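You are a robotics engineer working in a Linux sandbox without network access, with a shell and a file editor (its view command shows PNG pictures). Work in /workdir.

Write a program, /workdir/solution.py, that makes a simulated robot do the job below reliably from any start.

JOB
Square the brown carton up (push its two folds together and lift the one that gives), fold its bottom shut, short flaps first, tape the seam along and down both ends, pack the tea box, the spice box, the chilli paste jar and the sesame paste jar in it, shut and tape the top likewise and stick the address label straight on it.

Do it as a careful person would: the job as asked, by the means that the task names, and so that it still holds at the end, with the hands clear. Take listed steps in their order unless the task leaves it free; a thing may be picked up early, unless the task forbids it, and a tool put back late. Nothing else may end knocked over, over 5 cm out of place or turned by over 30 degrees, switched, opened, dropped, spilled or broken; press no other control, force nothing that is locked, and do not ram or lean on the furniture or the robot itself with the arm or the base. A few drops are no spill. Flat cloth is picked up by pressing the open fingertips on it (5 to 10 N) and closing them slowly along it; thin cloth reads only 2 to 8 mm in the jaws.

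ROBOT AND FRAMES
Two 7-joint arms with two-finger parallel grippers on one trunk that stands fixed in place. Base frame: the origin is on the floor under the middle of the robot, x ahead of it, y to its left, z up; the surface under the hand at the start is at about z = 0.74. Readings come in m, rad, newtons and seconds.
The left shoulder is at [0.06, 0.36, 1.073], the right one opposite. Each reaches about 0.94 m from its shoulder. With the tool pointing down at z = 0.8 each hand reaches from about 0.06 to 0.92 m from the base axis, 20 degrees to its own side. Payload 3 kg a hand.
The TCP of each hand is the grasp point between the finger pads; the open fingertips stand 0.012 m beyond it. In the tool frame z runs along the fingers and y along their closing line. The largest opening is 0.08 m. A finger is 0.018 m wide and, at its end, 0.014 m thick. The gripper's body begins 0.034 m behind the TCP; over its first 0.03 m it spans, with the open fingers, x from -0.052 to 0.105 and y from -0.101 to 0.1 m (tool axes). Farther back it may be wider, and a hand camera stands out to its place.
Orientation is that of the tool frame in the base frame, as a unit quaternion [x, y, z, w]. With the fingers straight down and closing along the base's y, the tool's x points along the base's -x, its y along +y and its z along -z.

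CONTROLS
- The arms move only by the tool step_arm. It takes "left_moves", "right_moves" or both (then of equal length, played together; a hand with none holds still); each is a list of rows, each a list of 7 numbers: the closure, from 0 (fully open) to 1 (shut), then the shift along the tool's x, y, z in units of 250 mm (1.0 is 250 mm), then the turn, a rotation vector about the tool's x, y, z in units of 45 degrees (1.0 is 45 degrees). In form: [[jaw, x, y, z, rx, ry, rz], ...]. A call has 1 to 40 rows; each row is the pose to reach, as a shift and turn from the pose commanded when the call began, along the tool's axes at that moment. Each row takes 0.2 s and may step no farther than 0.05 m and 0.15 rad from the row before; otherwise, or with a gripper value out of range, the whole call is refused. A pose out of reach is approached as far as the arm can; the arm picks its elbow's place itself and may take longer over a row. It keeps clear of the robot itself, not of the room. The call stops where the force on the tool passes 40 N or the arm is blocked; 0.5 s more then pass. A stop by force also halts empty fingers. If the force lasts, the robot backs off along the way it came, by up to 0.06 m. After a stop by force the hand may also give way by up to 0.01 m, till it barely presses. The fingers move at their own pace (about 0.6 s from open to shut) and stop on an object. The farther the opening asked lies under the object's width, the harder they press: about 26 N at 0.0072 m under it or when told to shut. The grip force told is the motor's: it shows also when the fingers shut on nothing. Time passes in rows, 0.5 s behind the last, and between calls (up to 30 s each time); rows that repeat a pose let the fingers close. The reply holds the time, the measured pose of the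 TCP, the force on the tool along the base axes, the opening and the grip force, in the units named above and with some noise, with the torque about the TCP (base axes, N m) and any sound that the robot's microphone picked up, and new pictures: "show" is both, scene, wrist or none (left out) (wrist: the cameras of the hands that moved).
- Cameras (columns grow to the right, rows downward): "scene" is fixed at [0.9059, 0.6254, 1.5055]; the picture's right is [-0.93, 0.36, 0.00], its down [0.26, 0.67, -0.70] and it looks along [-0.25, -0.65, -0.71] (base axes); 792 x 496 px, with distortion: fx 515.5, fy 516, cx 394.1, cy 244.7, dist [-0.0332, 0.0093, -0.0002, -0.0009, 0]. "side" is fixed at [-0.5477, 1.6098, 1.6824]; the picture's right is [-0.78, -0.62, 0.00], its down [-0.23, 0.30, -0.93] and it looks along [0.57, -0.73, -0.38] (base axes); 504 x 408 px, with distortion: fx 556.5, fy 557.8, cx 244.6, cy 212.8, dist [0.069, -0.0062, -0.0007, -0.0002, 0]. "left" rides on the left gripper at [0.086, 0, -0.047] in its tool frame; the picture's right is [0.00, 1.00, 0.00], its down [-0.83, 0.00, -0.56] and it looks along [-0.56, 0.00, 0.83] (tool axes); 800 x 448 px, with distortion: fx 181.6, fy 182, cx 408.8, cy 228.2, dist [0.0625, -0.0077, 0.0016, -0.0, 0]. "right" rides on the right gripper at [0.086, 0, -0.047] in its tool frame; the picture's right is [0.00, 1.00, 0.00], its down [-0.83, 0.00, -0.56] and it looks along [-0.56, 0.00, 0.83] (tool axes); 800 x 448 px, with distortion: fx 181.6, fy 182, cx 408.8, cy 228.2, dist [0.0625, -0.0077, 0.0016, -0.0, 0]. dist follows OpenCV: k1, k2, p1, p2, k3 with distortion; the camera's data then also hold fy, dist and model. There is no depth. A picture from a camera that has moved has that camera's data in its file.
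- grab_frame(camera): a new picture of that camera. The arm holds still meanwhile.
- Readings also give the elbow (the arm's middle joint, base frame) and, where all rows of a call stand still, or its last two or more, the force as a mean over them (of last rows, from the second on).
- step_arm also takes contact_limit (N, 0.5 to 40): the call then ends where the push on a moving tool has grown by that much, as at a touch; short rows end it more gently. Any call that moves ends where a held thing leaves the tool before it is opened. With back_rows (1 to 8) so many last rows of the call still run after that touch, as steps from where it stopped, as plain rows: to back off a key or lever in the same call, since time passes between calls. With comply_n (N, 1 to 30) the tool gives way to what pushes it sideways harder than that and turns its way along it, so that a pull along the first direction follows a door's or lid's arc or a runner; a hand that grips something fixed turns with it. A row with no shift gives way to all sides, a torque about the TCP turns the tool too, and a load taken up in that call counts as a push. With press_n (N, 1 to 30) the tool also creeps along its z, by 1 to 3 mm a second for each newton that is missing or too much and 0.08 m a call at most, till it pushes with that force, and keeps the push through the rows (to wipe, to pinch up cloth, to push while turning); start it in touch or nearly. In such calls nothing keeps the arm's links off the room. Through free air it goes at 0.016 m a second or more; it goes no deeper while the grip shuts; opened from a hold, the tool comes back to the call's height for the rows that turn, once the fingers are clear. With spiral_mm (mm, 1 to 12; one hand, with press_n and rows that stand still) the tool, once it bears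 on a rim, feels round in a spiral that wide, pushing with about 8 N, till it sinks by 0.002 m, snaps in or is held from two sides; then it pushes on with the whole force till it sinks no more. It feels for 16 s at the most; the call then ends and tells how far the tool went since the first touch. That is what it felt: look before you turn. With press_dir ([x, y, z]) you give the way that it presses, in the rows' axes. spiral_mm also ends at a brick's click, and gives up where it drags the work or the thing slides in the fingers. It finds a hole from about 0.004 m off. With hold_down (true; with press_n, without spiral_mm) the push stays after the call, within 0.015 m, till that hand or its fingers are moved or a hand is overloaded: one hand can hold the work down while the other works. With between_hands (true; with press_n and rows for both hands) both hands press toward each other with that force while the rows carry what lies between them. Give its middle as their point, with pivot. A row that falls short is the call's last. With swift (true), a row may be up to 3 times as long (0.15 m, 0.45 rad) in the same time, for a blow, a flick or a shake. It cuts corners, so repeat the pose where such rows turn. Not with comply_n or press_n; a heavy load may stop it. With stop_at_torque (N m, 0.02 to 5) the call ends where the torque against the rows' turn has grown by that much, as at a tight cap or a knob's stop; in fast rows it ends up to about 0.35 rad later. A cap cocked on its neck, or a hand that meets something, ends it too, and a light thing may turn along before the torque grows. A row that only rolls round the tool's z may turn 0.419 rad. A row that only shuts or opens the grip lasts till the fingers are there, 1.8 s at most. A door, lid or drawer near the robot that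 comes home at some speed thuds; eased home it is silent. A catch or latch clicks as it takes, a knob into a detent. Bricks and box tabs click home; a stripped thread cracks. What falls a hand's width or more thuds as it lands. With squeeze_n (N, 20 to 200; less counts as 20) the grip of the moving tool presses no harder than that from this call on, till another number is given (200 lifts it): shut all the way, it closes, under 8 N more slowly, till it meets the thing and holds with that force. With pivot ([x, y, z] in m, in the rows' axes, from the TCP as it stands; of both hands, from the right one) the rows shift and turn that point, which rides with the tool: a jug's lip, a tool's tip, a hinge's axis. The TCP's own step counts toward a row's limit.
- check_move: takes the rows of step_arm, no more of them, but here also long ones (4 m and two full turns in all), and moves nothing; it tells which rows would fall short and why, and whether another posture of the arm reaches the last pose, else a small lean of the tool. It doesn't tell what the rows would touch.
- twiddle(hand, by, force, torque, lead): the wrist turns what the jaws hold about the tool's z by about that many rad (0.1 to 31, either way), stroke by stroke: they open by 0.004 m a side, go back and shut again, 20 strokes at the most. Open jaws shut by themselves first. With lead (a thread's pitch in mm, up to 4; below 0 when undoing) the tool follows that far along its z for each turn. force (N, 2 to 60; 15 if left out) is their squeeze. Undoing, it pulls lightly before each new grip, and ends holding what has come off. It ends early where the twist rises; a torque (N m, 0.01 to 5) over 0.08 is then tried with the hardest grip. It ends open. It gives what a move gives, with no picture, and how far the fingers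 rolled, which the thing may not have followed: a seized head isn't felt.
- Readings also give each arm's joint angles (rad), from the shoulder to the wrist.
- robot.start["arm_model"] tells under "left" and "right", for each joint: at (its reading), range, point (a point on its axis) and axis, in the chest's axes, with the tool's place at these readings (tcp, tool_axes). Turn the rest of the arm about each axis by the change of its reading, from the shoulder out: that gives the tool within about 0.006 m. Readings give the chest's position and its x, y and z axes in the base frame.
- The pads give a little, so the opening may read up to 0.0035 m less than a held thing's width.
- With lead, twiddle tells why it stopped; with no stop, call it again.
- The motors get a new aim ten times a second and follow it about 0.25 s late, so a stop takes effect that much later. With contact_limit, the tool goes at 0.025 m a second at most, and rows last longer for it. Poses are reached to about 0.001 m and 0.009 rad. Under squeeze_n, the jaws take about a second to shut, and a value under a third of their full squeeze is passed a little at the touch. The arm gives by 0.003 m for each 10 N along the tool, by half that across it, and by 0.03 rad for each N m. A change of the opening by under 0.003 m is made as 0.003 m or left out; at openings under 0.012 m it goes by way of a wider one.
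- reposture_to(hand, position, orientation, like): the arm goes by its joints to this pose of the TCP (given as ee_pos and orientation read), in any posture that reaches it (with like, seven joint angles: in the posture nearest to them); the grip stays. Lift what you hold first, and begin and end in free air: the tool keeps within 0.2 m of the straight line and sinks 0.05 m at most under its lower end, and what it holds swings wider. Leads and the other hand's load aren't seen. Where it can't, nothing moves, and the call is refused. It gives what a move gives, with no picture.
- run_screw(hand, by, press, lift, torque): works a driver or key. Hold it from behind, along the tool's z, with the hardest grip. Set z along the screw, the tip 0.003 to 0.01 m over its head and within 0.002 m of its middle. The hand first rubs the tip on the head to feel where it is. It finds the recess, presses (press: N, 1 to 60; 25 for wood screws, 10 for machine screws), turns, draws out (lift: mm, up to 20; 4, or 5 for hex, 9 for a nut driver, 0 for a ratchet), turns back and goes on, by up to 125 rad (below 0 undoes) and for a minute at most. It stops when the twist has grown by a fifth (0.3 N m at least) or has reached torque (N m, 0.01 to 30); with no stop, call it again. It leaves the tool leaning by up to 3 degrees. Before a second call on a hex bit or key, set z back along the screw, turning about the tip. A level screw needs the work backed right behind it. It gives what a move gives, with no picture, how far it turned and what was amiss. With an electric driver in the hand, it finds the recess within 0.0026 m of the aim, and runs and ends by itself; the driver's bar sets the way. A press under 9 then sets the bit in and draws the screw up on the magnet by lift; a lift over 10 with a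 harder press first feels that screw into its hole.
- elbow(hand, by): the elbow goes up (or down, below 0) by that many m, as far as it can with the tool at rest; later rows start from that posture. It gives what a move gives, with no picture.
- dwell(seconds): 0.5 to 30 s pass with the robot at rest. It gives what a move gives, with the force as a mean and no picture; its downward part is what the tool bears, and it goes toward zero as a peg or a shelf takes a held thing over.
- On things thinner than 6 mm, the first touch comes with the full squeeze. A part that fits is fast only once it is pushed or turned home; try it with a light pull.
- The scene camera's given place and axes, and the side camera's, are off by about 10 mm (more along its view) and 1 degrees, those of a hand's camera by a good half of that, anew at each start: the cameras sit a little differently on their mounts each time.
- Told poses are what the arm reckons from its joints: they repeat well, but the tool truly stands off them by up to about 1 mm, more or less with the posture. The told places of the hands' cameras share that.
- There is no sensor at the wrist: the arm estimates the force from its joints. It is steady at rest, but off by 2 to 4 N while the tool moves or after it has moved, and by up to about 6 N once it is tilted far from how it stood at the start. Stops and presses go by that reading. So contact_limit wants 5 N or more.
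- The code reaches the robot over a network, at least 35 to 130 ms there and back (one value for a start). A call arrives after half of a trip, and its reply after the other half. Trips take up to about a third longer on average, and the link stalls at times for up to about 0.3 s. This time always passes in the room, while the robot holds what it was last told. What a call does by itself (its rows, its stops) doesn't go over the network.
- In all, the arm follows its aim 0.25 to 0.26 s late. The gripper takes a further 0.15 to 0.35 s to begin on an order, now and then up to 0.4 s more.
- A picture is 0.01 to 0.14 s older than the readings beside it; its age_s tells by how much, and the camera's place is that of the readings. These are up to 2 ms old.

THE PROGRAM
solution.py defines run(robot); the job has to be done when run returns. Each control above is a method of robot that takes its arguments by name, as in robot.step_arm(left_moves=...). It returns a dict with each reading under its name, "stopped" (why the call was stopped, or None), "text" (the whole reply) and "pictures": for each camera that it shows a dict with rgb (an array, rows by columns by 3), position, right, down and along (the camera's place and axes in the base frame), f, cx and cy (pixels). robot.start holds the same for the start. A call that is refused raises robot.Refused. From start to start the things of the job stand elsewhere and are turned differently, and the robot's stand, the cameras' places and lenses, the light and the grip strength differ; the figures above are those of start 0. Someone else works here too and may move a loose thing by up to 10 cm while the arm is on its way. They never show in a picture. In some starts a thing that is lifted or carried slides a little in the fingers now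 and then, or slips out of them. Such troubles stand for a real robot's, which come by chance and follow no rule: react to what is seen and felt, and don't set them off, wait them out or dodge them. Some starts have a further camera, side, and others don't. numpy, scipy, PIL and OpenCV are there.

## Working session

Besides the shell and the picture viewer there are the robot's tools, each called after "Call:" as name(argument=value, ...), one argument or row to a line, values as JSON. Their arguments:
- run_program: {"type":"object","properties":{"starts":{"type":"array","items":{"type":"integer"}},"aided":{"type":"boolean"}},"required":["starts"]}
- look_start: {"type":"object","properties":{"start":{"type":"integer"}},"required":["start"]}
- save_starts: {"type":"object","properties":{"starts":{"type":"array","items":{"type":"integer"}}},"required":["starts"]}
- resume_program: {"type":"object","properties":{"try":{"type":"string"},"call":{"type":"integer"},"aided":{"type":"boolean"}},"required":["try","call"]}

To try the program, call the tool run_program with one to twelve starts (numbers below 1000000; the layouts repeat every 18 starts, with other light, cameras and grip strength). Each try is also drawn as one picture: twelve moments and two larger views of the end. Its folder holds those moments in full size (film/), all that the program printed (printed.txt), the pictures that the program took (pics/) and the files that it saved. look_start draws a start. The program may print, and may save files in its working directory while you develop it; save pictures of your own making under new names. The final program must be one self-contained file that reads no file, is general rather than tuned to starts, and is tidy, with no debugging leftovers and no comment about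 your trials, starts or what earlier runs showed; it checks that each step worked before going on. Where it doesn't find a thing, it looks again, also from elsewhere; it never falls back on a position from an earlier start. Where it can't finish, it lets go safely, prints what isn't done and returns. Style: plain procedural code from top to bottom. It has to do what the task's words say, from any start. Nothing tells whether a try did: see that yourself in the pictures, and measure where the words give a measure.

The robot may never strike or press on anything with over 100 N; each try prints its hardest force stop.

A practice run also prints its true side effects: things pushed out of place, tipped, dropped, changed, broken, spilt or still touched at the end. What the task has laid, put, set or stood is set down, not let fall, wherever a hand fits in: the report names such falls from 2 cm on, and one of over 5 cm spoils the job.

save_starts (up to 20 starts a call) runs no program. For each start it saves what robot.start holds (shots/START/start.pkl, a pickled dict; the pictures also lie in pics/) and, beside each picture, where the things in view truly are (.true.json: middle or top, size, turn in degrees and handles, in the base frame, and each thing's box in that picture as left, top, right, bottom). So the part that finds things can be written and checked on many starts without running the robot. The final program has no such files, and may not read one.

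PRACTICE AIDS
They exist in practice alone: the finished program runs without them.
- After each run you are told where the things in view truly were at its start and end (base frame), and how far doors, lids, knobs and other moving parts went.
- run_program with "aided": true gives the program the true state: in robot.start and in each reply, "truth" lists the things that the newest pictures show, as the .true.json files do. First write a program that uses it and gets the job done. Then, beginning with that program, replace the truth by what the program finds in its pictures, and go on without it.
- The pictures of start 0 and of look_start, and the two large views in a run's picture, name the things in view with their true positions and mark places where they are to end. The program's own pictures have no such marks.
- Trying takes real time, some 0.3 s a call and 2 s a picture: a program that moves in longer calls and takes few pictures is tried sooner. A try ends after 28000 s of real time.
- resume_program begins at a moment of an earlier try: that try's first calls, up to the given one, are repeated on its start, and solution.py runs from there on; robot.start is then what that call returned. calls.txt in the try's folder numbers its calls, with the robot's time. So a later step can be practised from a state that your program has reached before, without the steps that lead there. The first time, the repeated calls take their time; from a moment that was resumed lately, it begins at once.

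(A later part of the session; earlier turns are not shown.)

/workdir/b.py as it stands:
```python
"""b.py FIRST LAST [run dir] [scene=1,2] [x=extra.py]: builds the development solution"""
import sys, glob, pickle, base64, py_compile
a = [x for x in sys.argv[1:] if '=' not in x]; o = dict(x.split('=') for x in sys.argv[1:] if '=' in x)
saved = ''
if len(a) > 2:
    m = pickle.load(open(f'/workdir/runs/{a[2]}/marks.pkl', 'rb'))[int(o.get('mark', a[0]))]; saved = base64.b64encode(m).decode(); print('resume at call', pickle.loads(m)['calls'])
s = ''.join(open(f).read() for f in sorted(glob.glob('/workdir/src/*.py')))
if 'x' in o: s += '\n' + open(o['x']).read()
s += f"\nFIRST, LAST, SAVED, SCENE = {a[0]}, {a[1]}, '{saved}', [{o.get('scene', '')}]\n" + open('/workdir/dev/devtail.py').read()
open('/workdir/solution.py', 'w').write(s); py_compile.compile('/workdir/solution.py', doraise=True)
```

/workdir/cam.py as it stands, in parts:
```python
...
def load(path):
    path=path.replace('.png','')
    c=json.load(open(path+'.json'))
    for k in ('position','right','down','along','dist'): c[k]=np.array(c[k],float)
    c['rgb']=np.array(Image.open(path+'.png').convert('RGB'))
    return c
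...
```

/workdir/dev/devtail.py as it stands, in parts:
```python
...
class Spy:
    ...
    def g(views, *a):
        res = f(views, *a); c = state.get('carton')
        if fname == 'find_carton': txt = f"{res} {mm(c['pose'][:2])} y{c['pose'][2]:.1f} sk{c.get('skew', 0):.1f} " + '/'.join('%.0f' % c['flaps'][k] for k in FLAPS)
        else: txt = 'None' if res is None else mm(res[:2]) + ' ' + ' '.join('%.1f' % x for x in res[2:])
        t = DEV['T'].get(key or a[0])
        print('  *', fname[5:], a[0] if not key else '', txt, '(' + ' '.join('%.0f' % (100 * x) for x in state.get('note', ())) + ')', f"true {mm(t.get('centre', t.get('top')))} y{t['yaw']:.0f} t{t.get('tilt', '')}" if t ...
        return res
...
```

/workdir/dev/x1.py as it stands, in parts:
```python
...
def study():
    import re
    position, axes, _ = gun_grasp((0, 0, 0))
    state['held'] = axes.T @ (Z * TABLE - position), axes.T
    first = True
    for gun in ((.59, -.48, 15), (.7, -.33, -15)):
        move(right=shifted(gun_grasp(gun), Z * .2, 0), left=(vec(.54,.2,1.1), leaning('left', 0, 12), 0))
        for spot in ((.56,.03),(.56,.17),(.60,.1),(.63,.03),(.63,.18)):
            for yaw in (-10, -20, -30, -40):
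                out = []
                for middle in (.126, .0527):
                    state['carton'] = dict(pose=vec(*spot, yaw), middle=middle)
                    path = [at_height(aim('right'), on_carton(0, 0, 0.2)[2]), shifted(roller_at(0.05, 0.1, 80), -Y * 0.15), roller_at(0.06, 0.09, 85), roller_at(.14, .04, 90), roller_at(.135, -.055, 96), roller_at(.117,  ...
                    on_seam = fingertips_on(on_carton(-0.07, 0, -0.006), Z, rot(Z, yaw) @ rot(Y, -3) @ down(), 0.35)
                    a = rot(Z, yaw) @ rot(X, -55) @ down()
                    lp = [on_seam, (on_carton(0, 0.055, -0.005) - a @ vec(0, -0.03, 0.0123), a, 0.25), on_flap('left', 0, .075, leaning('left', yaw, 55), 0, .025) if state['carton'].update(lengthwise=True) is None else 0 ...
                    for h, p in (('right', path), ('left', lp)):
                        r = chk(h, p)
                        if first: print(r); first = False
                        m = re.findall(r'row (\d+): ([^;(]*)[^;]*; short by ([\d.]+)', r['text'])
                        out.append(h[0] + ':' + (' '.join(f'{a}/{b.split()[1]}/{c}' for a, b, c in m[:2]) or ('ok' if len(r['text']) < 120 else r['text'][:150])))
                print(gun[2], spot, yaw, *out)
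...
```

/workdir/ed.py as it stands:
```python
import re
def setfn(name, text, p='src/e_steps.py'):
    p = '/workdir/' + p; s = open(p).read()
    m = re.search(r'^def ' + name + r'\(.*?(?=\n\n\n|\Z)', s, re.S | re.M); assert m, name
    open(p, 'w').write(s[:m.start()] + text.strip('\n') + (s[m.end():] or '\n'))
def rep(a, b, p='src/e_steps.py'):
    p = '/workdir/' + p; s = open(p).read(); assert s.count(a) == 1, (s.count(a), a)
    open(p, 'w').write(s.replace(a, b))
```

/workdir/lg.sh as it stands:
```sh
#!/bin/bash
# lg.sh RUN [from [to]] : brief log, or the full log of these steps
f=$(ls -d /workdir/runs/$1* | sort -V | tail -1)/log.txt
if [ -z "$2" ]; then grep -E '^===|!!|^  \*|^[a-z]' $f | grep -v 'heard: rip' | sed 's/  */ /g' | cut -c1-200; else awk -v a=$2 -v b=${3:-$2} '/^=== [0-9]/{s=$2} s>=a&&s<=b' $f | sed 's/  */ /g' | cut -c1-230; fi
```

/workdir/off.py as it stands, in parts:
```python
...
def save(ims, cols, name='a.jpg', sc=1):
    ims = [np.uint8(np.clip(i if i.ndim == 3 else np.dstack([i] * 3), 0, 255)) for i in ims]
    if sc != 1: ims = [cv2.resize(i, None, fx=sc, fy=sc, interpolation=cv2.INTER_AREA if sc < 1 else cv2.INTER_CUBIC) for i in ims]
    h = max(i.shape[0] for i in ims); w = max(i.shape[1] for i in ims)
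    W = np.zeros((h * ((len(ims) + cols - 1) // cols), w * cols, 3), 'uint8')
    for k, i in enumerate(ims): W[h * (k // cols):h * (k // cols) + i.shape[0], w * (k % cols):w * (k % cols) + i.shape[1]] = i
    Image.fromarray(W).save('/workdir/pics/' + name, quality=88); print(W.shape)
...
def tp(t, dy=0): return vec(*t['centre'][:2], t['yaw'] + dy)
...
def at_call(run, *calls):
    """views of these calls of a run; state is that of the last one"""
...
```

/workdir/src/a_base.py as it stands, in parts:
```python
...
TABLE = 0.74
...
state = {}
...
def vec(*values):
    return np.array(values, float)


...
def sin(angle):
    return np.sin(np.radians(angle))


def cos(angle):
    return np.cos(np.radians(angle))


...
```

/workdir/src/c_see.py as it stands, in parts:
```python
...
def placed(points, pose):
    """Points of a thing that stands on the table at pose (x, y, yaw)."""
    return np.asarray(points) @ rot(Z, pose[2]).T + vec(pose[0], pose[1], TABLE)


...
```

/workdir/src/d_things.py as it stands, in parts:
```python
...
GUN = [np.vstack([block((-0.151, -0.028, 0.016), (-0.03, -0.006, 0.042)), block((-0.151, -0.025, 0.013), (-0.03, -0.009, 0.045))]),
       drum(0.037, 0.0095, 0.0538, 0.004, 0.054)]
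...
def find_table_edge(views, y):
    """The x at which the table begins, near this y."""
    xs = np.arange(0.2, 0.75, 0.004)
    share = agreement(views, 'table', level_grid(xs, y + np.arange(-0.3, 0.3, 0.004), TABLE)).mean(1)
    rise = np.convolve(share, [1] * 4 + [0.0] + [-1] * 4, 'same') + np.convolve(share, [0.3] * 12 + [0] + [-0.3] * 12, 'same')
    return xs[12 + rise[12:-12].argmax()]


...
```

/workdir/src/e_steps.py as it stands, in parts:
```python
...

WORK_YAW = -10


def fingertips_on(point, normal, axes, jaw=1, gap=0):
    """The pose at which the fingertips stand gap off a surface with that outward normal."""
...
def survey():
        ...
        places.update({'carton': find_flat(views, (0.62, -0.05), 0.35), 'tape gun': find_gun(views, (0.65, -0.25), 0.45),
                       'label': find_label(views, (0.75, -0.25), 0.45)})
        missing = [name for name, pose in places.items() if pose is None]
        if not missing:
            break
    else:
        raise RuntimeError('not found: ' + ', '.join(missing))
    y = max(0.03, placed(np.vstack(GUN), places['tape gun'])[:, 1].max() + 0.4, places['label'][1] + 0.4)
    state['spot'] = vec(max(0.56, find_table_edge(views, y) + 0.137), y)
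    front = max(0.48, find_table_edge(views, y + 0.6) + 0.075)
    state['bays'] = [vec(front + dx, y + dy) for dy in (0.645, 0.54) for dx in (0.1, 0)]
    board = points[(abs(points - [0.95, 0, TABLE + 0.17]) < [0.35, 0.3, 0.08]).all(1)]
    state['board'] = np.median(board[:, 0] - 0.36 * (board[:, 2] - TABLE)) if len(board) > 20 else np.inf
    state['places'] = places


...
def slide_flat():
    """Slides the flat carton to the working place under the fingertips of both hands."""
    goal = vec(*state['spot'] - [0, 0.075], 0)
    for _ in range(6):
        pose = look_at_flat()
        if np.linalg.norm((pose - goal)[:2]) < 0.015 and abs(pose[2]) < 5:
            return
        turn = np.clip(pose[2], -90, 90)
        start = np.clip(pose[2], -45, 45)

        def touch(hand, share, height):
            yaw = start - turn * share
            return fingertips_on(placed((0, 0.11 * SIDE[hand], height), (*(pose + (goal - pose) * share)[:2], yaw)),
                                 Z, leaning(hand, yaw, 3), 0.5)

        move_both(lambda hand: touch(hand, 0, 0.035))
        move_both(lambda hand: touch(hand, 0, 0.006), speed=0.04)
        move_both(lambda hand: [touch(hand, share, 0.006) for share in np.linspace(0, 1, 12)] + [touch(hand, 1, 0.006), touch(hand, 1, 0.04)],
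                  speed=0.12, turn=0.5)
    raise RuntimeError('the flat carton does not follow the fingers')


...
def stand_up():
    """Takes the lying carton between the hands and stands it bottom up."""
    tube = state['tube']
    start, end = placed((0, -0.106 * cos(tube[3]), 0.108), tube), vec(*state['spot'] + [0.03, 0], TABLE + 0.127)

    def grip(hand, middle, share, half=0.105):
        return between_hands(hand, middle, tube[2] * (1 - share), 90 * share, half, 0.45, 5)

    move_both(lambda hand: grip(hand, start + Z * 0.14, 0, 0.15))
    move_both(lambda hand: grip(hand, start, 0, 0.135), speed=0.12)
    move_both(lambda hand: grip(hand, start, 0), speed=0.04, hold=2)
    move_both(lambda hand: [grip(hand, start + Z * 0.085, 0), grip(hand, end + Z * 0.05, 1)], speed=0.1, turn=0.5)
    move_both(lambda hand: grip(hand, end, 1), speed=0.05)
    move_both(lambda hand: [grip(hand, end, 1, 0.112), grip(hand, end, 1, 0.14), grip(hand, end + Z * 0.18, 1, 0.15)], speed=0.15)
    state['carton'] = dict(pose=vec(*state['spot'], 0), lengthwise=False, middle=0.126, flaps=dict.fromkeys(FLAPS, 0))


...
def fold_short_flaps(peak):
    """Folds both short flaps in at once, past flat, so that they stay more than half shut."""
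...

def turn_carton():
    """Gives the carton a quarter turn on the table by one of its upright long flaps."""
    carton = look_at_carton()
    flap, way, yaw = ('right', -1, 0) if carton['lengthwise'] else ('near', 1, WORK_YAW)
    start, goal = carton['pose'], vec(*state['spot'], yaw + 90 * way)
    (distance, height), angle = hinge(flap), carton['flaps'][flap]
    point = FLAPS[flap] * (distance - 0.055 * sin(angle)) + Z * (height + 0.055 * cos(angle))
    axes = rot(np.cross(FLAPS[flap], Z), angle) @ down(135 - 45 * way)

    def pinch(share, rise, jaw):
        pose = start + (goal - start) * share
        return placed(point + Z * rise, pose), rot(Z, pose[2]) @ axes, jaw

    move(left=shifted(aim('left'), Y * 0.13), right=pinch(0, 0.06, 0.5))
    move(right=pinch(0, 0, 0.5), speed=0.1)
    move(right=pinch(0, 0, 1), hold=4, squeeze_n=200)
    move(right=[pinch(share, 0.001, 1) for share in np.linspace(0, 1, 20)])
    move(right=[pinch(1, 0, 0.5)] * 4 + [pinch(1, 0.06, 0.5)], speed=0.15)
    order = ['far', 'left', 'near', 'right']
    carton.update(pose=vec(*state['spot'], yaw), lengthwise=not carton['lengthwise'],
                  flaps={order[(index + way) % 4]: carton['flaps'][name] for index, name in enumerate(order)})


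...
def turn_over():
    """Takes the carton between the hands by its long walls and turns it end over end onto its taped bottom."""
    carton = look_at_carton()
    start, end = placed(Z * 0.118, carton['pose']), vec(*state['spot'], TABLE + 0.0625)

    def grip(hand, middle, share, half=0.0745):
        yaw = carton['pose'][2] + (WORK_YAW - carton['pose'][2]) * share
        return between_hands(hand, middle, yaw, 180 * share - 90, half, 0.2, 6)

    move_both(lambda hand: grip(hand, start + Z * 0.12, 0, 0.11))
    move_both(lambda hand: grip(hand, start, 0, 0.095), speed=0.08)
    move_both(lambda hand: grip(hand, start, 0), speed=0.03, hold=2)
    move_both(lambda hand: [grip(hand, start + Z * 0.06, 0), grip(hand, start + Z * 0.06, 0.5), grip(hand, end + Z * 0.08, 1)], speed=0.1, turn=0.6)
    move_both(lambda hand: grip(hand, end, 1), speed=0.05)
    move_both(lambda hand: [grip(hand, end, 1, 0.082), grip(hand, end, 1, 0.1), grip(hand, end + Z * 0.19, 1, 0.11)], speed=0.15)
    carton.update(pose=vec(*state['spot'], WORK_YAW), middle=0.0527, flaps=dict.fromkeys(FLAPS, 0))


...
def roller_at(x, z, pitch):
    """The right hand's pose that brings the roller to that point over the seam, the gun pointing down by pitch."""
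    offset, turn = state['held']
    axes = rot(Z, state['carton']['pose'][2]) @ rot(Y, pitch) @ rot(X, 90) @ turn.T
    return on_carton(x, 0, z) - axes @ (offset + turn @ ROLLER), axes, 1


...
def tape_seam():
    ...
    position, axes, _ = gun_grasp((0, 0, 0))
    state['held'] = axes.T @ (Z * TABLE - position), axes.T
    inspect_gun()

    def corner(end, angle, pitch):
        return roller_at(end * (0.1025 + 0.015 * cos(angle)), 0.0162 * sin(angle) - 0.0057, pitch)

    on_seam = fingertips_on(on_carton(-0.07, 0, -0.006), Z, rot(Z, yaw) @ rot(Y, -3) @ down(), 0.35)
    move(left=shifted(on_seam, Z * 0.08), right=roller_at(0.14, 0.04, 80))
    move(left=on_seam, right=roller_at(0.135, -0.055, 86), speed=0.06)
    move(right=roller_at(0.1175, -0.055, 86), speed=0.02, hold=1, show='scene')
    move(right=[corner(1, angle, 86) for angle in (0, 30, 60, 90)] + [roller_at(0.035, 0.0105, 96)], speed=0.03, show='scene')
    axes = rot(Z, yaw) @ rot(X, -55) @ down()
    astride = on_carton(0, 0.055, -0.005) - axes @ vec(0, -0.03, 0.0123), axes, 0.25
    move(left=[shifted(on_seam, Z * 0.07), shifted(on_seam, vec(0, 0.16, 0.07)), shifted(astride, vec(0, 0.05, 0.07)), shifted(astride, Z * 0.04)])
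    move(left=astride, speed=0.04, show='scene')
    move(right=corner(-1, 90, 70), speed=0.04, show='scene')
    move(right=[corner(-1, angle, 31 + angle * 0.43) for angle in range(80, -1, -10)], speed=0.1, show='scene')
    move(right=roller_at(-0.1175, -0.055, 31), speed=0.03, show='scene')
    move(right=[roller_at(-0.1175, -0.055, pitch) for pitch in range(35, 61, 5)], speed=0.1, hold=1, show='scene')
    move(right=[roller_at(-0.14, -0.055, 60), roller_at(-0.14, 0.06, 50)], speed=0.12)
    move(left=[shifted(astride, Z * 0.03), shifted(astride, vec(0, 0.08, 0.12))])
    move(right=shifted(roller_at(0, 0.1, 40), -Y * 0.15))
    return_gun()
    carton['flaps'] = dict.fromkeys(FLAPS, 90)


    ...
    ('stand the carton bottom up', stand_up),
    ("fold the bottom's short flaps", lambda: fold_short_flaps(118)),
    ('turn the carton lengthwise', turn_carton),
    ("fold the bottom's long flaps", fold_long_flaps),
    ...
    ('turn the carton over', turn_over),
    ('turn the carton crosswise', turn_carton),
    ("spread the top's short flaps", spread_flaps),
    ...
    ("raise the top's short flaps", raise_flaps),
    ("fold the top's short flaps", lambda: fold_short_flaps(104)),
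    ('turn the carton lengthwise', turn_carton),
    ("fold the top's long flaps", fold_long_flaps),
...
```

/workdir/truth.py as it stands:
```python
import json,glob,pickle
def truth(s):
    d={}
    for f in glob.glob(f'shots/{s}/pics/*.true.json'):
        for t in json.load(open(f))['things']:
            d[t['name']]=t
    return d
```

```bash
cd /workdir && sed -i 's/for yaw in (-10, -20, -30, -40)/for yaw in (-5, 0, 5, 10, 15)/; s/((.59, -.48, 15), (.7, -.33, -15))/((.59, -.48, 15),)/; s/((.56,.03),(.56,.17),(.60,.1),(.63,.03),(.63,.18))/((.53,.17),(.56,.03),(.56,.1),(.56,.17),(.59,.17),(.63,.03),(.63,.1),(.63,.18))/' dev/x1.py && python3 b.py 0 0 x=dev/x1.py; cat > t6.py <<'E'
from truth import truth
import numpy as np
exec(open('off.py').read())
for s in range(18):
    T = truth(s); g = T['red tape gun']; l = T['address label']
    gl = placed(np.vstack(GUN), tp(g))[:, 1].max()
    print(s, 'gun', g['centre'][:2], g['yaw'], 'label', l['centre'][:2], l['yaw'], 'spot y %.3f' % max(.03, gl + .4, l['centre'][1] + .4), 'leaflet', [t['centre'][:2] for n, t in T.items() if 'leaf' in n])
E
python3 t6.py
```

```text
Traceback (most recent call last):
  File "/workdir/t6.py", line 5, in <module>
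    T = truth(s); g = T['red tape gun']; l = T['address label']
                      ~^^^^^^^^^^^^^^^^
KeyError: 'red tape gun'
```

Call:
run_program(
  starts=[19],
  aided=true,
)

```text
start 19: the program ran to its end; ended at 15 s after 161 calls; force stops 0; side effects: none; picture: runs/035_start19/film.png
truly, at the start (base frame, m): brown carton middle [0.618, -0.026, 0.742], turned -105.0 degrees; tea box middle [0.678, 0.196, 0.777], turned -18.0 degrees; brown carton inside top [0.575, -0.015, 0.818], turned -105.0 degrees; spice box middle [0.817, 0.13, 0.775], turned -100.0 degrees; chilli paste jar middle [0.463, 0.158, 0.777], turned 2.0 degrees; sesame paste jar middle [0.793, -0.057, 0.773], turned -4.0 degrees; address label middle [0.855, -0.383, 0.815], turned -80.0 degrees; brown carton back top flap middle [0.666, -0.193, 0.751], turned to 0.0 degrees (shut 90.0, open 0.0); red tape gun middle [0.59, -0.48, 0.769], turned 15.0 degrees; brown carton back wall middle [0.58, -0.171, 0.751], turned to 178.0 degrees (shut 90.0, open 0.0); brown carton left bottom flap middle [0.544, 0.025, 0.748], turned to 0.0 degrees (shut 90.0, open 0.0); brown carton right bottom flap middle [0.49, -0.179, 0.744], turned to -0.0 degrees (shut 90.0, open 0.0); brown carton back bottom flap middle [0.494, -0.148, 0.751], turned to 0.0 degrees (shut 90.0, open 0.0); brown carton front bottom flap middle [0.532, -0.003, 0.742], turned to 0.0 degrees (shut 90.0, open 0.0); brown carton left wall middle [0.626, 0.003, 0.748], turned to 2.0 degrees (shut 90.0, open 0.0); label feeder middle [0.88, -0.379, 0.777], turned -80.0 degrees
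truly, at the end (base frame, m): brown carton middle [0.618, -0.026, 0.742], turned -105.0 degrees; tea box middle [0.678, 0.196, 0.777], turned -18.0 degrees; brown carton inside top [0.575, -0.015, 0.818], turned -105.0 degrees; spice box middle [0.817, 0.13, 0.775], turned -100.0 degrees; chilli paste jar middle [0.463, 0.158, 0.777], turned 2.0 degrees; sesame paste jar middle [0.793, -0.057, 0.773], turned -4.0 degrees; address label middle [0.855, -0.383, 0.815], turned -80.0 degrees; red tape gun middle [0.59, -0.48, 0.769], turned 15.0 degrees; brown carton right top flap middle [0.655, -0.222, 0.744], turned to -0.0 degrees (shut 90.0, open 0.0); brown carton right wall middle [0.573, -0.2, 0.744], turned to 2.0 degrees (shut 90.0, open 0.0); brown carton left bottom flap middle [0.544, 0.025, 0.748], turned to 0.0 degrees (shut 90.0, open 0.0); brown carton back top flap middle [0.666, -0.193, 0.751], turned to 0.0 degrees (shut 90.0, open 0.0); brown carton right bottom flap middle [0.49, -0.179, 0.744], turned to -0.0 degrees (shut 90.0, open 0.0); brown carton back wall middle [0.58, -0.171, 0.751], turned to 178.0 degrees (shut 90.0, open 0.0); label feeder middle [0.88, -0.379, 0.777], turned -80.0 degrees; brown carton front bottom flap middle [0.532, -0.003, 0.742], turned to 0.0 degrees (shut 90.0, open 0.0)
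truly, parts that move: brown carton back top flap turns from 90 (shut) to 0 (open) degrees: 0 at the start, 0 to 0 on the way, 0 at the end; brown carton back wall turns from 90 (shut) to 0 (open) degrees: 178 at the start, 178 to 178 on the way, 178 at the end; brown carton left bottom flap turns from 90 (shut) to 0 (open) degrees: 0 at the start, 0 to 0 on the way, 0 at the end; brown carton right bottom flap turns from 90 (shut) to 0 (open) degrees: -0 at the start, -0 to -0 on the way, -0 at the end; brown carton back bottom flap turns from 90 (shut) to 0 (open) degrees: 0 at the start, 0 to 0 on the way, 0 at the end; brown carton front bottom flap turns from 90 (shut) to 0 (open) degrees: 0 at the start, 0 to 0 on the way, 0 at the end; brown carton left wall turns from 90 (shut) to 0 (open) degrees: 2 at the start, 2 to 2 on the way, 2 at the end; brown carton right top flap turns from 90 (shut) to 0 (open) degrees: -0 at the start, -0 to -0 on the way, -0 at the end
```

```bash
cd /workdir && cut -c1-130 runs/035*/log.txt | tail -n +4
```

```text
15 (0.53, 0.17) -5 r:10/5/0.025 l:ok r:10/5/0.059 l:ok
15 (0.53, 0.17) 0 r:10/5/0.007 l:ok r:10/5/0.018 l:ok
15 (0.53, 0.17) 5 r:ok l:6/2,/0.002 r:ok l:6/2,/0.002
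15 (0.53, 0.17) 10 r:ok l:6/2,/0.001 r:ok l:6/2,/0.001
15 (0.53, 0.17) 15 r:5/arm/0.011 l:6/2,/0.001 r:5/arm/0.021 l:6/5,/0.002
15 (0.56, 0.03) -5 r:ok l:ok r:ok l:ok
15 (0.56, 0.03) 0 r:ok l:ok r:ok l:ok
15 (0.56, 0.03) 5 r:ok l:6/2,/0.001 r:ok l:6/2,/0.001
15 (0.56, 0.03) 10 r:ok l:6/2,/0.001 r:ok l:6/2,/0.001
15 (0.56, 0.03) 15 r:ok l:6/5,/0.002 r:ok l:6/6/0.001
15 (0.56, 0.1) -5 r:10/5/0.009 l:ok r:10/5/0.018 l:ok
15 (0.56, 0.1) 0 r:ok l:ok r:ok l:ok
15 (0.56, 0.1) 5 r:ok l:6/2,/0.001 r:ok l:6/5,/0.002
15 (0.56, 0.1) 10 r:ok l:6/2,/0.001 r:ok l:6/5,/0.001
15 (0.56, 0.1) 15 r:ok l:6/2,/0.002 r:ok l:6/2,/0.002
15 (0.56, 0.17) -5 r:10/5/0.018 l:ok r:10/5/0.037 l:ok
15 (0.56, 0.17) 0 r:ok l:ok r:ok l:ok
15 (0.56, 0.17) 5 r:ok l:6/2,/0.003 r:ok l:6/2,/0.003
15 (0.56, 0.17) 10 r:5/arm/0.068 l:6/2,/0.001 r:5/arm/0.044 l:6/2,/0.001
15 (0.56, 0.17) 15 r:4/arm/0.025 l:6/2,/0.002 r:4/arm/0.015 l:6/5,/0.001
15 (0.59, 0.17) -5 r:10/5/0.015 l:ok r:10/5/0.018 l:ok
15 (0.59, 0.17) 0 r:ok l:ok r:ok l:ok
15 (0.59, 0.17) 5 r:4/arm/0.011 l:6/2,/0.001 r:5/arm/0.09 l:6/2,/0.001
15 (0.59, 0.17) 10 r:4/arm/0.035 l:6/2,/0.002 r:4/arm/0.025 l:6/2,/0.002
15 (0.59, 0.17) 15 r:4/arm/0.058 l:6/2,/0.002 r:4/arm/0.046 l:6/5,/0.001
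15 (0.63, 0.03) -5 r:ok l:ok r:ok l:ok
15 (0.63, 0.03) 0 r:ok l:ok r:ok l:ok
15 (0.63, 0.03) 5 r:ok l:6/2,/0.002 r:5/arm/0.012 l:6/2,/0.002
15 (0.63, 0.03) 10 r:4/arm/0.014 l:6/2,/0.001 r:4/arm/0.005 l:6/2,/0.001
15 (0.63, 0.03) 15 r:4/arm/0.037 l:6/2,/0.001 r:4/arm/0.025 l:6/2,/0.001
15 (0.63, 0.1) -5 r:ok l:ok r:ok l:ok
15 (0.63, 0.1) 0 r:5/arm/0.022 l:ok r:5/arm/0.022 l:ok
15 (0.63, 0.1) 5 r:4/arm/0.019 l:6/2,/0.002 r:4/arm/0.01 l:6/2,/0.002
15 (0.63, 0.1) 10 r:4/arm/0.043 l:6/2,/0.002 r:4/arm/0.031 l:6/2,/0.002
15 (0.63, 0.1) 15 r:4/arm/0.066 l:6/2,/0.002 r:4/arm/0.053 l:6/2,/0.002
15 (0.63, 0.18) -5 r:4/arm/0.013 l:ok r:5/arm/0.089 l:ok
15 (0.63, 0.18) 0 r:4/arm/0.04 l:ok r:4/arm/0.028 l:ok
15 (0.63, 0.18) 5 r:4/arm/0.062 l:6/2,/0.001 r:4/arm/0.05 l:6/2,/0.001
15 (0.63, 0.18) 10 r:4/arm/0.087 l:6/2,/0.002 r:4/arm/0.073 l:6/2,/0.002
15 (0.63, 0.18) 15 r:4/arm/0.109 l:6/2,/0.002 r:4/arm/0.093 l:6/2,/0.002
=== END 3.6
```

```bash
cd /workdir && python3 - <<'E'
from ed import *
rep("WORK_YAW = -10\n\n\n","")
rep("""    state['spot'] = vec(max(0.56, find_table_edge(views, y) + 0.137), y)
""","""    x = max(0.56, find_table_edge(views, y) + 0.137)
    state['spots'] = dict(crosswise=vec(x, y, 0), lengthwise=vec(x, y, -10), taping=vec(x, max(0.03, y - 0.15), 70 * (0.575 - x)))
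""")
rep("goal = vec(*state['spot'] - [0, 0.075], 0)","goal = state['spots']['crosswise'] - Y * 0.075")
rep("vec(*state['spot'] + [0.03, 0], TABLE + 0.127)","placed((0.03, 0, 0.127), state['spots']['crosswise'])")
rep("dict(pose=vec(*state['spot'], 0),","dict(pose=state['spots']['crosswise'],")
rep("def turn_carton():","def turn_carton(spot):")
rep("""    flap, way, yaw = ('right', -1, 0) if carton['lengthwise'] else ('near', 1, WORK_YAW)
    start, goal = carton['pose'], vec(*state['spot'], yaw + 90 * way)""","""    flap, way = ('right', -1) if carton['lengthwise'] else ('near', 1)
    start, goal = carton['pose'], state['spots'][spot] + Z * 90 * way""")
rep("carton.update(pose=vec(*state['spot'], yaw), lengthwise","carton.update(pose=state['spots'][spot], lengthwise")
rep("""    start, end = placed(Z * 0.118, carton['pose']), vec(*state['spot'], TABLE + 0.0625)""","""    goal = state['spots']['lengthwise']
    start, end = placed(Z * 0.118, carton['pose']), placed(Z * 0.0625, goal)""")
rep("(WORK_YAW - carton['pose'][2])","(goal[2] - carton['pose'][2])")
rep("carton.update(pose=vec(*state['spot'], WORK_YAW),","carton.update(pose=goal,")
rep("""lambda: fold_short_flaps(118)),
    ('turn the carton lengthwise', turn_carton),""","""lambda: fold_short_flaps(118)),
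    ('turn the carton lengthwise', lambda: turn_carton('taping')),""")
rep("""lambda: fold_short_flaps(104)),
    ('turn the carton lengthwise', turn_carton),""","""lambda: fold_short_flaps(104)),
    ('turn the carton lengthwise', lambda: turn_carton('taping')),""")
rep("('turn the carton lengthwise', turn_carton)","('turn the carton lengthwise', lambda: turn_carton('lengthwise'))")
s=open('src/e_steps.py').read().replace("('turn the carton crosswise', turn_carton)","('turn the carton crosswise', lambda: turn_carton('crosswise'))"); open('src/e_steps.py','w').write(s)
rep("end * (0.1025 + 0.015 * cos(angle)), 0.0162 * sin(angle) - 0.0057","end * (0.1025 + 0.014 * cos(angle)), 0.015 * sin(angle) - 0.0057")
rep("roller_at(0.14, 0.04, 80)","roller_at(0.135, 0.04, 90)")
rep("roller_at(0.135, -0.055, 86)","roller_at(0.13, -0.055, 95)")
rep("roller_at(0.1175, -0.055, 86)","roller_at(0.1165, -0.055, 95)")
rep("corner(1, angle, 86)","corner(1, angle, 95)")
rep("roller_at(0.035, 0.0105, 96)","roller_at(0.035, 0.0093, 95)")
rep("roller_at(-0.1175, -0.055, 31)","roller_at(-0.1165, -0.055, 31)")
rep("roller_at(-0.1175, -0.055, pitch)","roller_at(-0.1165, -0.055, pitch)")
E
grep -n "spot'\]" src/*.py; python3 b.py 0 22
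```

```text
(no output)
```

Call:
run_program(
  starts=[19,27],
  aided=true,
)

```text
start 19: the program ran to its end; ended at 675 s after 259 calls; force stops 0; side effects: none; picture: runs/036_start19/film.png
truly, at the start (base frame, m): brown carton middle [0.618, -0.026, 0.742], turned -105.0 degrees; tea box middle [0.678, 0.196, 0.777], turned -18.0 degrees; brown carton inside top [0.575, -0.015, 0.818], turned -105.0 degrees; spice box middle [0.817, 0.13, 0.775], turned -100.0 degrees; chilli paste jar middle [0.463, 0.158, 0.777], turned 2.0 degrees; sesame paste jar middle [0.793, -0.057, 0.773], turned -4.0 degrees; address label middle [0.855, -0.383, 0.815], turned -80.0 degrees; brown carton back top flap middle [0.666, -0.193, 0.751], turned to 0.0 degrees (shut 90.0, open 0.0); red tape gun middle [0.59, -0.48, 0.769], turned 15.0 degrees; brown carton back wall middle [0.58, -0.171, 0.751], turned to 178.0 degrees (shut 90.0, open 0.0); brown carton left bottom flap middle [0.544, 0.025, 0.748], turned to 0.0 degrees (shut 90.0, open 0.0); brown carton right bottom flap middle [0.49, -0.179, 0.744], turned to -0.0 degrees (shut 90.0, open 0.0); brown carton back bottom flap middle [0.494, -0.148, 0.751], turned to 0.0 degrees (shut 90.0, open 0.0); brown carton front bottom flap middle [0.532, -0.003, 0.742], turned to 0.0 degrees (shut 90.0, open 0.0); brown carton left wall middle [0.626, 0.003, 0.748], turned to 2.0 degrees (shut 90.0, open 0.0); label feeder middle [0.88, -0.379, 0.777], turned -80.0 degrees
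truly, at the end (base frame, m): brown carton middle [0.609, -0.015, 0.792], turned 108.0 degrees; tea box middle [0.666, -0.043, 0.785], turned -162.0 degrees; brown carton inside top [0.682, 0.009, 0.748], turned 108.0 degrees; spice box middle [0.626, 0.045, 0.782], turned -168.0 degrees; chilli paste jar middle [0.702, 0.072, 0.784], turned -165.0 degrees; sesame paste jar middle [0.73, -0.019, 0.78], turned -112.0 degrees; address label middle [0.855, -0.383, 0.815], turned -80.0 degrees; brown carton front top flap middle [0.589, -0.021, 0.875], turned to -33.2 degrees (shut 90.0, open 0.0); brown carton right top flap middle [0.653, 0.1, 0.874], turned to 22.4 degrees (shut 90.0, open 0.0); brown carton left top flap middle [0.709, -0.075, 0.874], turned to 22.9 degrees (shut 90.0, open 0.0); brown carton right wall middle [0.648, 0.114, 0.792], turned to 87.4 degrees (shut 90.0, open 0.0); brown carton left wall middle [0.714, -0.089, 0.792], turned to 87.4 degrees (shut 90.0, open 0.0); brown carton back top flap middle [0.773, 0.046, 0.875], turned to -33.2 degrees (shut 90.0, open 0.0); brown carton right bottom flap middle [0.662, 0.078, 0.745], turned to 89.7 degrees (shut 90.0, open 0.0); brown carton front bottom flap middle [0.646, -0.003, 0.742], turned to 90.0 degrees (shut 90.0, open 0.0); brown carton left bottom flap middle [0.701, -0.053, 0.745], turned to 89.7 degrees (shut 90.0, open 0.0)
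truly, parts that move: brown carton back top flap turns from 90 (shut) to 0 (open) degrees: 0 at the start, -162 to 15.1 on the way, -33.2 at the end; brown carton back wall turns from 90 (shut) to 0 (open) degrees: 178 at the start, 45 to 178 on the way, 92.6 at the end; brown carton left bottom flap turns from 90 (shut) to 0 (open) degrees: 0 at the start, 0 to 109.8 on the way, 89.7 at the end; brown carton right bottom flap turns from 90 (shut) to 0 (open) degrees: -0 at the start, -0 to 109.3 on the way, 89.7 at the end; brown carton back bottom flap turns from 90 (shut) to 0 (open) degrees: 0 at the start, 0 to 90.3 on the way, 90 at the end; brown carton front bottom flap turns from 90 (shut) to 0 (open) degrees: 0 at the start, 0 to 90.4 on the way, 90 at the end; brown carton left wall turns from 90 (shut) to 0 (open) degrees: 2 at the start, 2 to 135 on the way, 87.4 at the end; brown carton front top flap turns from 90 (shut) to 0 (open) degrees: 0 at the start, -164.1 to 15.9 on the way, -33.2 at the end

start 27: the program ran to its end; ended at 330 s after 123 calls; force stops 0; side effects: none; picture: runs/036_start27/film.png
truly, at the start (base frame, m): brown carton middle [0.627, 0.03, 0.742], turned -71.0 degrees; tea box middle [0.671, 0.327, 0.777], turned -81.0 degrees; brown carton inside top [0.585, 0.015, 0.818], turned -71.0 degrees; spice box middle [0.637, 0.213, 0.775], turned 142.0 degrees; chilli paste jar middle [0.866, 0.182, 0.777], turned -15.0 degrees; sesame paste jar middle [0.759, 0.247, 0.773], turned 84.0 degrees; address label middle [0.916, -0.255, 0.815], turned -91.0 degrees; brown carton back bottom flap middle [0.592, -0.141, 0.751], turned to 0.0 degrees (shut 90.0, open 0.0); brown carton back wall middle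 [0.676, -0.112, 0.751], turned to 178.0 degrees (shut 90.0, open 0.0); brown carton front bottom flap middle [0.543, 0.001, 0.742], turned to 0.0 degrees (shut 90.0, open 0.0); brown carton left bottom flap middle [0.537, 0.03, 0.748], turned to 0.0 degrees (shut 90.0, open 0.0); red tape gun middle [0.709, -0.31, 0.769], turned 17.0 degrees; brown carton left wall middle [0.617, 0.058, 0.748], turned to 2.0 degrees (shut 90.0, open 0.0); brown carton back top flap middle [0.76, -0.083, 0.751], turned to 0.0 degrees (shut 90.0, open 0.0); brown carton front top flap middle [0.711, 0.059, 0.742], turned to 0.0 degrees (shut 90.0, open 0.0); brown carton left top flap middle [0.698, 0.086, 0.748], turned to 0.0 degrees (shut 90.0, open 0.0)
truly, at the end (base frame, m): brown carton middle [0.617, 0.089, 0.792], turned 170.0 degrees; tea box middle [0.666, 0.809, 0.777], turned -90.0 degrees; brown carton inside top [0.631, 0.164, 0.748], turned 170.0 degrees; spice box middle [0.566, 0.81, 0.775], turned 90.0 degrees; chilli paste jar middle [0.667, 0.703, 0.777], turned -45.0 degrees; sesame paste jar middle [0.566, 0.704, 0.773], turned 82.0 degrees; address label middle [0.916, -0.255, 0.815], turned -91.0 degrees; brown carton front top flap middle [0.617, 0.089, 0.881], turned to 0.6 degrees (shut 90.0, open 0.0); brown carton back top flap middle [0.64, 0.24, 0.881], turned to 0.7 degrees (shut 90.0, open 0.0); brown carton right top flap middle [0.524, 0.184, 0.877], turned to 0.0 degrees (shut 90.0, open 0.0); brown carton left top flap middle [0.734, 0.146, 0.877], turned to 0.0 degrees (shut 90.0, open 0.0); brown carton back wall middle [0.64, 0.241, 0.792], turned to 91.9 degrees (shut 90.0, open 0.0); brown carton right wall middle [0.524, 0.184, 0.792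], turned to 88.1 degrees (shut 90.0, open 0.0); brown carton left wall middle [0.734, 0.146, 0.792], turned to 88.1 degrees (shut 90.0, open 0.0); brown carton front bottom flap middle [0.624, 0.126, 0.742], turned to 90.3 degrees (shut 90.0, open 0.0); brown carton back bottom flap middle [0.633, 0.203, 0.742], turned to 90.3 degrees (shut 90.0, open 0.0)
truly, parts that move: brown carton back bottom flap turns from 90 (shut) to 0 (open) degrees: 0 at the start, 0 to 90.3 on the way, 90.3 at the end; brown carton back wall turns from 90 (shut) to 0 (open) degrees: 178 at the start, 45 to 178 on the way, 91.9 at the end; brown carton front bottom flap turns from 90 (shut) to 0 (open) degrees: 0 at the start, 0 to 90.4 on the way, 90.3 at the end; brown carton left bottom flap turns from 90 (shut) to 0 (open) degrees: 0 at the start, 0 to 112.5 on the way, 90 at the end; brown carton left wall turns from 90 (shut) to 0 (open) degrees: 2 at the start, 2 to 135 on the way, 88.1 at the end; brown carton back top flap turns from 90 (shut) to 0 (open) degrees: 0 at the start, -0.1 to 1.6 on the way, 0.7 at the end; brown carton front top flap turns from 90 (shut) to 0 (open) degrees: 0 at the start, 0 to 2.1 on the way, 0.6 at the end; brown carton left top flap turns from 90 (shut) to 0 (open) degrees: 0 at the start, 0 to 0 on the way, 0 at the end
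```

```bash
cd /workdir && ./lg.sh 036_start19 | grep -v good | tail -n +16;  ./lg.sh 036_start27 | grep -v good | tail -n +16
```

```text
=== 6 turn the carton lengthwise t=188.2
 * carton True 560,29 y0.3 sk-0.2 184/60/-1/2 (87 -0) true 560,29,911 y-89 t 90 b:2/0/60/59 t:././0/-0
=== 7 fold the bottom's long flaps t=203.4
 * carton True 564,30 y1.0 sk2.3 -0/2/37/181 (99 0) true 562,30,911 y1 t 88 b:1/0/60/59 t:0/1/0/.
=== 8 tape the bottom t=230.7
 * carton True 566,26 y0.8 sk2.6 48/53/79/78 (90 1) true 564,26,911 y1 t 88 b:52/48/89/89 t:2/0/0/.
 * gun 590,-479 15.1 (88 88) true 590,-480,769 y15 t0 
gun in hand [-0.9 0.8 -0.5] 0.69
[105] l:567,110,900 e2,2,4 F8,2,10 w61 r:381,23,1048 F-11,-3,-1 w22 !!heard: snap |C573,-48,866 y3 t90 I568,29,911 w87 b:90/90/90/90 t:./1/./.
=== 9 turn the carton over t=300.3
 * carton True 570,29 y3.3 sk2.5 81/85/83/83 (93 -0) true 567,29,911 y3 t 88 b:90/90/90/90 t:1/0/./.
=== 10 turn the carton crosswise t=327.9
 * carton True 557,31 y-10.8 sk-2.4 0/-2/-0/0 (97 0) true 561,30,748 y170 t 87 b:90/90/./. t:1/0/0/-0
=== 11 spread the top's short flaps t=348.2
 * carton True 559,27 y1.9 sk2.6 -1/-3/-0/-0 (92 -0) true 560,23,748 y90 t 87 b:././90/90 t:-1/0/0/-0
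=== 12 turn the carton lengthwise t=361.0
 * carton True 558,28 y1.9 sk2.5 -90/-90/0/-1 (88 0) true 559,24,748 y89 t 87 b:././90/90 t:-1/0/-89/-89
=== 13 spread the top's long flaps t=373.8
 * carton True 557,31 y-8.8 sk-1.6 -0/-2/-89/-87 (98 0) true 560,30,748 y170 t 87 b:90/90/./. t:-1/0/-89/-89
 * carton True 555,31 y-8.5 sk-1.3 -89/-90/-88/-88 (93 -0) true 560,30,748 y171 t 87 b:90/90/./. t:-90/-88/-89/-89
 * carton True 556,31 y-8.6 sk-1.3 -89/-91/-88/-88 (93 0) true 560,30,748 y171 t 87 b:90/90/./. t:-90/-88/-89/-89
 * carton True 556,31 y-8.6 sk-1.3 -89/-90/-88/-88 (93 -0) true 560,30,748 y171 t 87 b:90/90/./. t:-90/-88/-89/-89
 * carton True 556,30 y-8.6 sk-1.4 -89/-90/-88/-88 (92 -0) true 560,30,748 y171 t 87 b:90/90/./. t:-90/-88/-89/-89
=== 15 raise the top's long flaps t=489.6
 * carton True 556,31 y-8.6 sk-1.4 -89/-90/-88/-88 (93 0) true 560,30,748 y171 t 87 b:90/90/./. t:-90/-88/-89/-89
=== 16 turn the carton crosswise t=503.6
 * carton True 556,31 y-7.9 sk-1.5 -22/-21/-89/-87 (96 -0) true 560,30,748 y171 t 87 b:90/90/./. t:-14/-14/-89/-89
=== 17 raise the top's short flaps t=518.9
 * carton True 560,34 y3.3 sk2.3 -89/-90/-15/-20 (92 -0) true 560,30,748 y91 t 87 b:././90/90 t:-21/-14/-89/-89
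=== 18 fold the top's short flaps t=538.0
 * carton True 560,33 y2.8 sk2.3 -13/-13/-15/-21 (93 -0) true 560,30,748 y91 t 87 b:././90/90 t:-21/-14/-13/-14
=== 19 turn the carton lengthwise t=552.0
 * carton True 559,34 y2.8 sk2.5 52/54/-16/-25 (77 -0) true 560,30,748 y91 t 87 b:././90/90 t:-27/-14/23/22
=== 20 fold the top's long flaps t=567.8
 * carton False 560,30 y1.0 sk2.5 -16/-25/54/52 (23 0) true 684,29,748 y119 t 87 b:90/././90 t:-33/-15/23/22
=== 21 tape the top t=597.0
 * carton False 560,30 y1.0 sk2.5 47/47/85/85 (24 -0) true 691,10,748 y107 t 87 b:90/./90/90 t:-33/-15/23/22
 * gun 587,-479 15.4 (88 88) true 588,-480,769 y15 t0 
gun in hand [-2.1 1. -0.5] 0.7
=== 22 look t=667.5
 * carton False 560,30 y1.0 sk2.5 90/90/90/90 (18 0) true 682,9,748 y108 t 87 b:90/./90/90 t:-33/-33/23/22
=== END 674.9
=== 6 turn the carton lengthwise t=183.8
 * carton True 629,164 y1.1 sk0.7 59/186/-1/2 (78 0) true 630,162,911 y-90 t 91 b:1/0/61/59 t:././0/-0
=== 7 fold the bottom's long flaps t=199.8
 * carton True 634,31 y-4.3 sk2.2 0/1/181/59 (94 -0) true 631,31,911 y-4 t 88 b:1/0/61/59 t:1/1/0/.
=== 8 tape the bottom t=225.1
 * carton True 635,29 y-4.5 sk2.0 48/53/72/81 (85 1) true 632,30,911 y-4 t 88 b:52/48/88/88 t:2/0/0/.
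 * gun 709,-310 17.8 (87 88) true 709,-310,769 y17 t0 
gun in hand [-0.3 1.3 6.3] 0.65
[106] l:642,111,900 e1,-0,4 F0,-5,6 w61 r:450,43,1051 e-2,1,4 F-6,4,-0 w22 !!heard: snap |C631,-44,866 y-3 t90 I635,32,911 w88 b:90/90/90/90 t:./1/./.
=== 9 turn the carton over t=298.4
 * carton True 637,32 y-3.2 sk1.9 81/83/78/83 (88 0) true 635,32,911 y-3 t 88 b:90/90/90/90 t:1/1/./.
=== 10 turn the carton crosswise t=325.7
[123] l:637,295,1010 e13,-8,-15 F-0,-2,1 w80 r:607,35,1008 e-2,11,-17 F-2,2,1 w80 q0.1,0.7,0.6,1.4,2.9,-0.6,0.3 el295,-279,1285 !!right hand out of reach, approached as far as the arm can: row 9 (row 
=== FAILED move:128 < look:255 < look_from_sides:623 < look_for:633 < look_at_carton:878 RuntimeError: a pose was out of reach
```

```bash
cd /workdir && ./lg.sh 036_start19 8 | sed -n '15,30p' | cut -d'|' -f1; ./lg.sh 036_start19 15 19 | cut -d'|' -f1 | grep -v '\*'; python3 - <<'E'
exec(open('/workdir/off.py').read())
ims=[]
for run, n in (('036_start19',None),('036_start27',None)):
    R = pickle.load(open(f'/workdir/runs/{run}/replies.pkl','rb')); m = pickle.loads(pickle.load(open(f'/workdir/runs/{run}/marks.pkl','rb'))[9])['calls']
    ims += [v['rgb'][110:290,290:530] for v in at_call(run, m+1)]
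for k in (15, 18, 19, 20):
    m = pickle.loads(pickle.load(open(f'/workdir/runs/036_start19/marks.pkl','rb'))[k])['calls']
    ims += [v['rgb'][110:290,290:530] for v in at_call('036_start19', m+1)][:1]
save(ims, 4, sc=1.6)
E
```

```text
[97] l:495,24,931 e-0,-1,6 F-2,4,18 w51 r:747,29,1052 F-2,-2,-6 w22 
[98] l:495,24,931 e-0,-1,5 F-1,4,17 w51 r:735,28,1052 F1,-3,-6 w22 
[99] l:495,24,931 e-0,-1,5 F-0,3,16 w51 r:652,27,1118 F-1,-1,2 w22 !!heard: rip, rip, rip 
[100] l:565,109,936 F2,4,0 w60 
[101] l:564,109,900 e-0,0,4 F3,4,14 w61 
[102] l:564,109,900 e-0,0,4 F3,5,13 w61 r:430,24,1121 F-1,-2,2 w22 !!heard: rip, rip, rip, rip 
[103] l:566,109,900 e1,1,4 F5,3,14 w61 r:303,22,1040 e1,0,-2 F-2,-2,-8 w22 q-0.1,-0.7,1.0,2.9,2.6,1.2,-0.2 el-108,-278,1341 
[104] l:566,109,900 e1,1,4 F4,4,14 w62 r:302,22,990 e0,1,-2 F-3,-3,-8 w22 q-0.2,-0.5,1.2,2.9,2.6,1.3,-0.4 el-54,-256,1361 
[105] l:567,110,900 e2,2,4 F8,2,10 w61 r:381,23,1048 F-11,-3,-1 w22 !!heard: snap 
[106] l:567,110,900 e2,1,4 F7,2,10 w61 r:329,23,1147 F-2,-2,-8 w22 
[107] l:565,189,1016 F1,2,-0 w60 r:329,23,1147 F-1,-3,-8 w22 
[108] r:440,-125,1168 F-2,-2,-6 w22 
[109] r:545,-508,820 F2,-1,-6 w22 
[110] r:545,-509,771 F-0,-1,-4 w22 
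[111] r:545,-508,820 F0,0,-1 w48 
[112] r:545,-507,1039 F0,-1,-2 w48 
=== 15 raise the top's long flaps t=489.6
[193] l:536,179,1042 F0,3,-1 w79 r:536,-119,1043 F0,0,1 w80 
[194] l:582,211,878 F3,3,-1 w56 r:529,-148,879 F-2,-1,-2 w56 
[195] l:578,178,826 F4,4,-3 w56 q0.3,0.6,-0.3,2.1,1.3,1.2,-2.6 el294,305,1294 r:533,-116,826 F-2,-1,-2 w56 q0.2,0.4,0.1,2.3,1.7,0.9,-2.7 el263,-317,1325 
[196] l:566,104,915 F3,6,-0 w56 r:545,-42,916 F-3,-2,-1 w56 
[197] l:575,157,915 F2,3,-1 w56 r:536,-94,915 F-2,-1,-1 w56 
[198] l:575,157,955 F3,3,-2 w56 r:537,-95,956 F-0,-2,-1 w56 
=== 16 turn the carton crosswise t=503.6
[199] l:537,181,1042 F1,3,-0 w79 r:536,-120,1043 F-1,1,-0 w80 
[200] l:536,311,1041 F0,-0,1 w79 r:543,-64,954 F-1,-1,-2 w40 q0.2,0.1,0.3,2.3,0.5,0.6,-2.9 el176,-309,1374 
[201] r:543,-64,894 F-1,1,1 w40 q0.2,0.3,0.3,2.3,0.5,0.4,-3.0 el213,-299,1355 
[202] r:544,-65,895 F-2,0,-0 w3 q0.2,0.3,0.3,2.3,0.5,0.4,-3.0 el212,-299,1356 
[203] r:464,30,895 F0,3,-0 w3 
[204] r:464,30,955 F-1,2,1 w40 
=== 17 raise the top's short flaps t=518.9
[205] l:540,180,1042 F1,2,-0 w79 r:541,-120,1042 F0,2,-2 w80 
[206] reposture_to r:540,-120,1042 F0,2,-1 w80 
[207] l:546,245,876 F3,3,-1 w56 r:572,-178,876 F-2,-0,-3 w56 
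[208] l:549,212,824 F2,4,-4 w56 q0.3,0.5,-0.3,2.3,1.5,1.1,-2.7 el271,312,1317 r:570,-146,823 F-3,0,-1 w56 
[209] l:553,136,911 F3,6,-0 w56 r:566,-69,912 F-2,-2,-0 w56 
[210] l:550,190,911 F3,2,0 w56 r:568,-123,911 F-2,-2,-3 w56 
[211] l:550,190,955 F2,2,-4 w56 r:569,-124,955 F-1,-2,-2 w56 
=== 18 fold the top's short flaps t=538.0
[212] l:539,184,1043 F2,3,-0 w80 r:540,-116,1043 F0,-0,-2 w80 
[213] l:551,214,937 F2,4,-0 w22 r:569,-146,937 F-1,-0,0 w0 
[214] l:557,103,854 e0,-3,2 F3,-0,5 w0 r:563,-36,854 e-0,3,2 F-1,4,3 w0 
[215] l:555,126,895 F3,1,-2 w0 r:565,-59,895 F-0,-1,-2 w0 
[216] l:556,126,956 F2,3,-1 w0 r:564,-59,956 F-1,-1,-2 w0 
=== 19 turn the carton lengthwise t=552.0
[217] l:540,183,1043 F2,2,-2 w80 r:540,-117,1043 F-1,1,-1 w79 
[218] l:540,313,1043 F1,2,-1 w80 r:460,29,953 F0,2,-1 w40 
[219] r:460,29,894 F-3,-0,2 w40 
[220] r:460,28,894 F0,0,-0 w0 
[221] r:563,-70,896 F-2,-1,1 w0 
[222] r:562,-70,954 F-2,0,-1 w40 
(576, 1536, 3)
```

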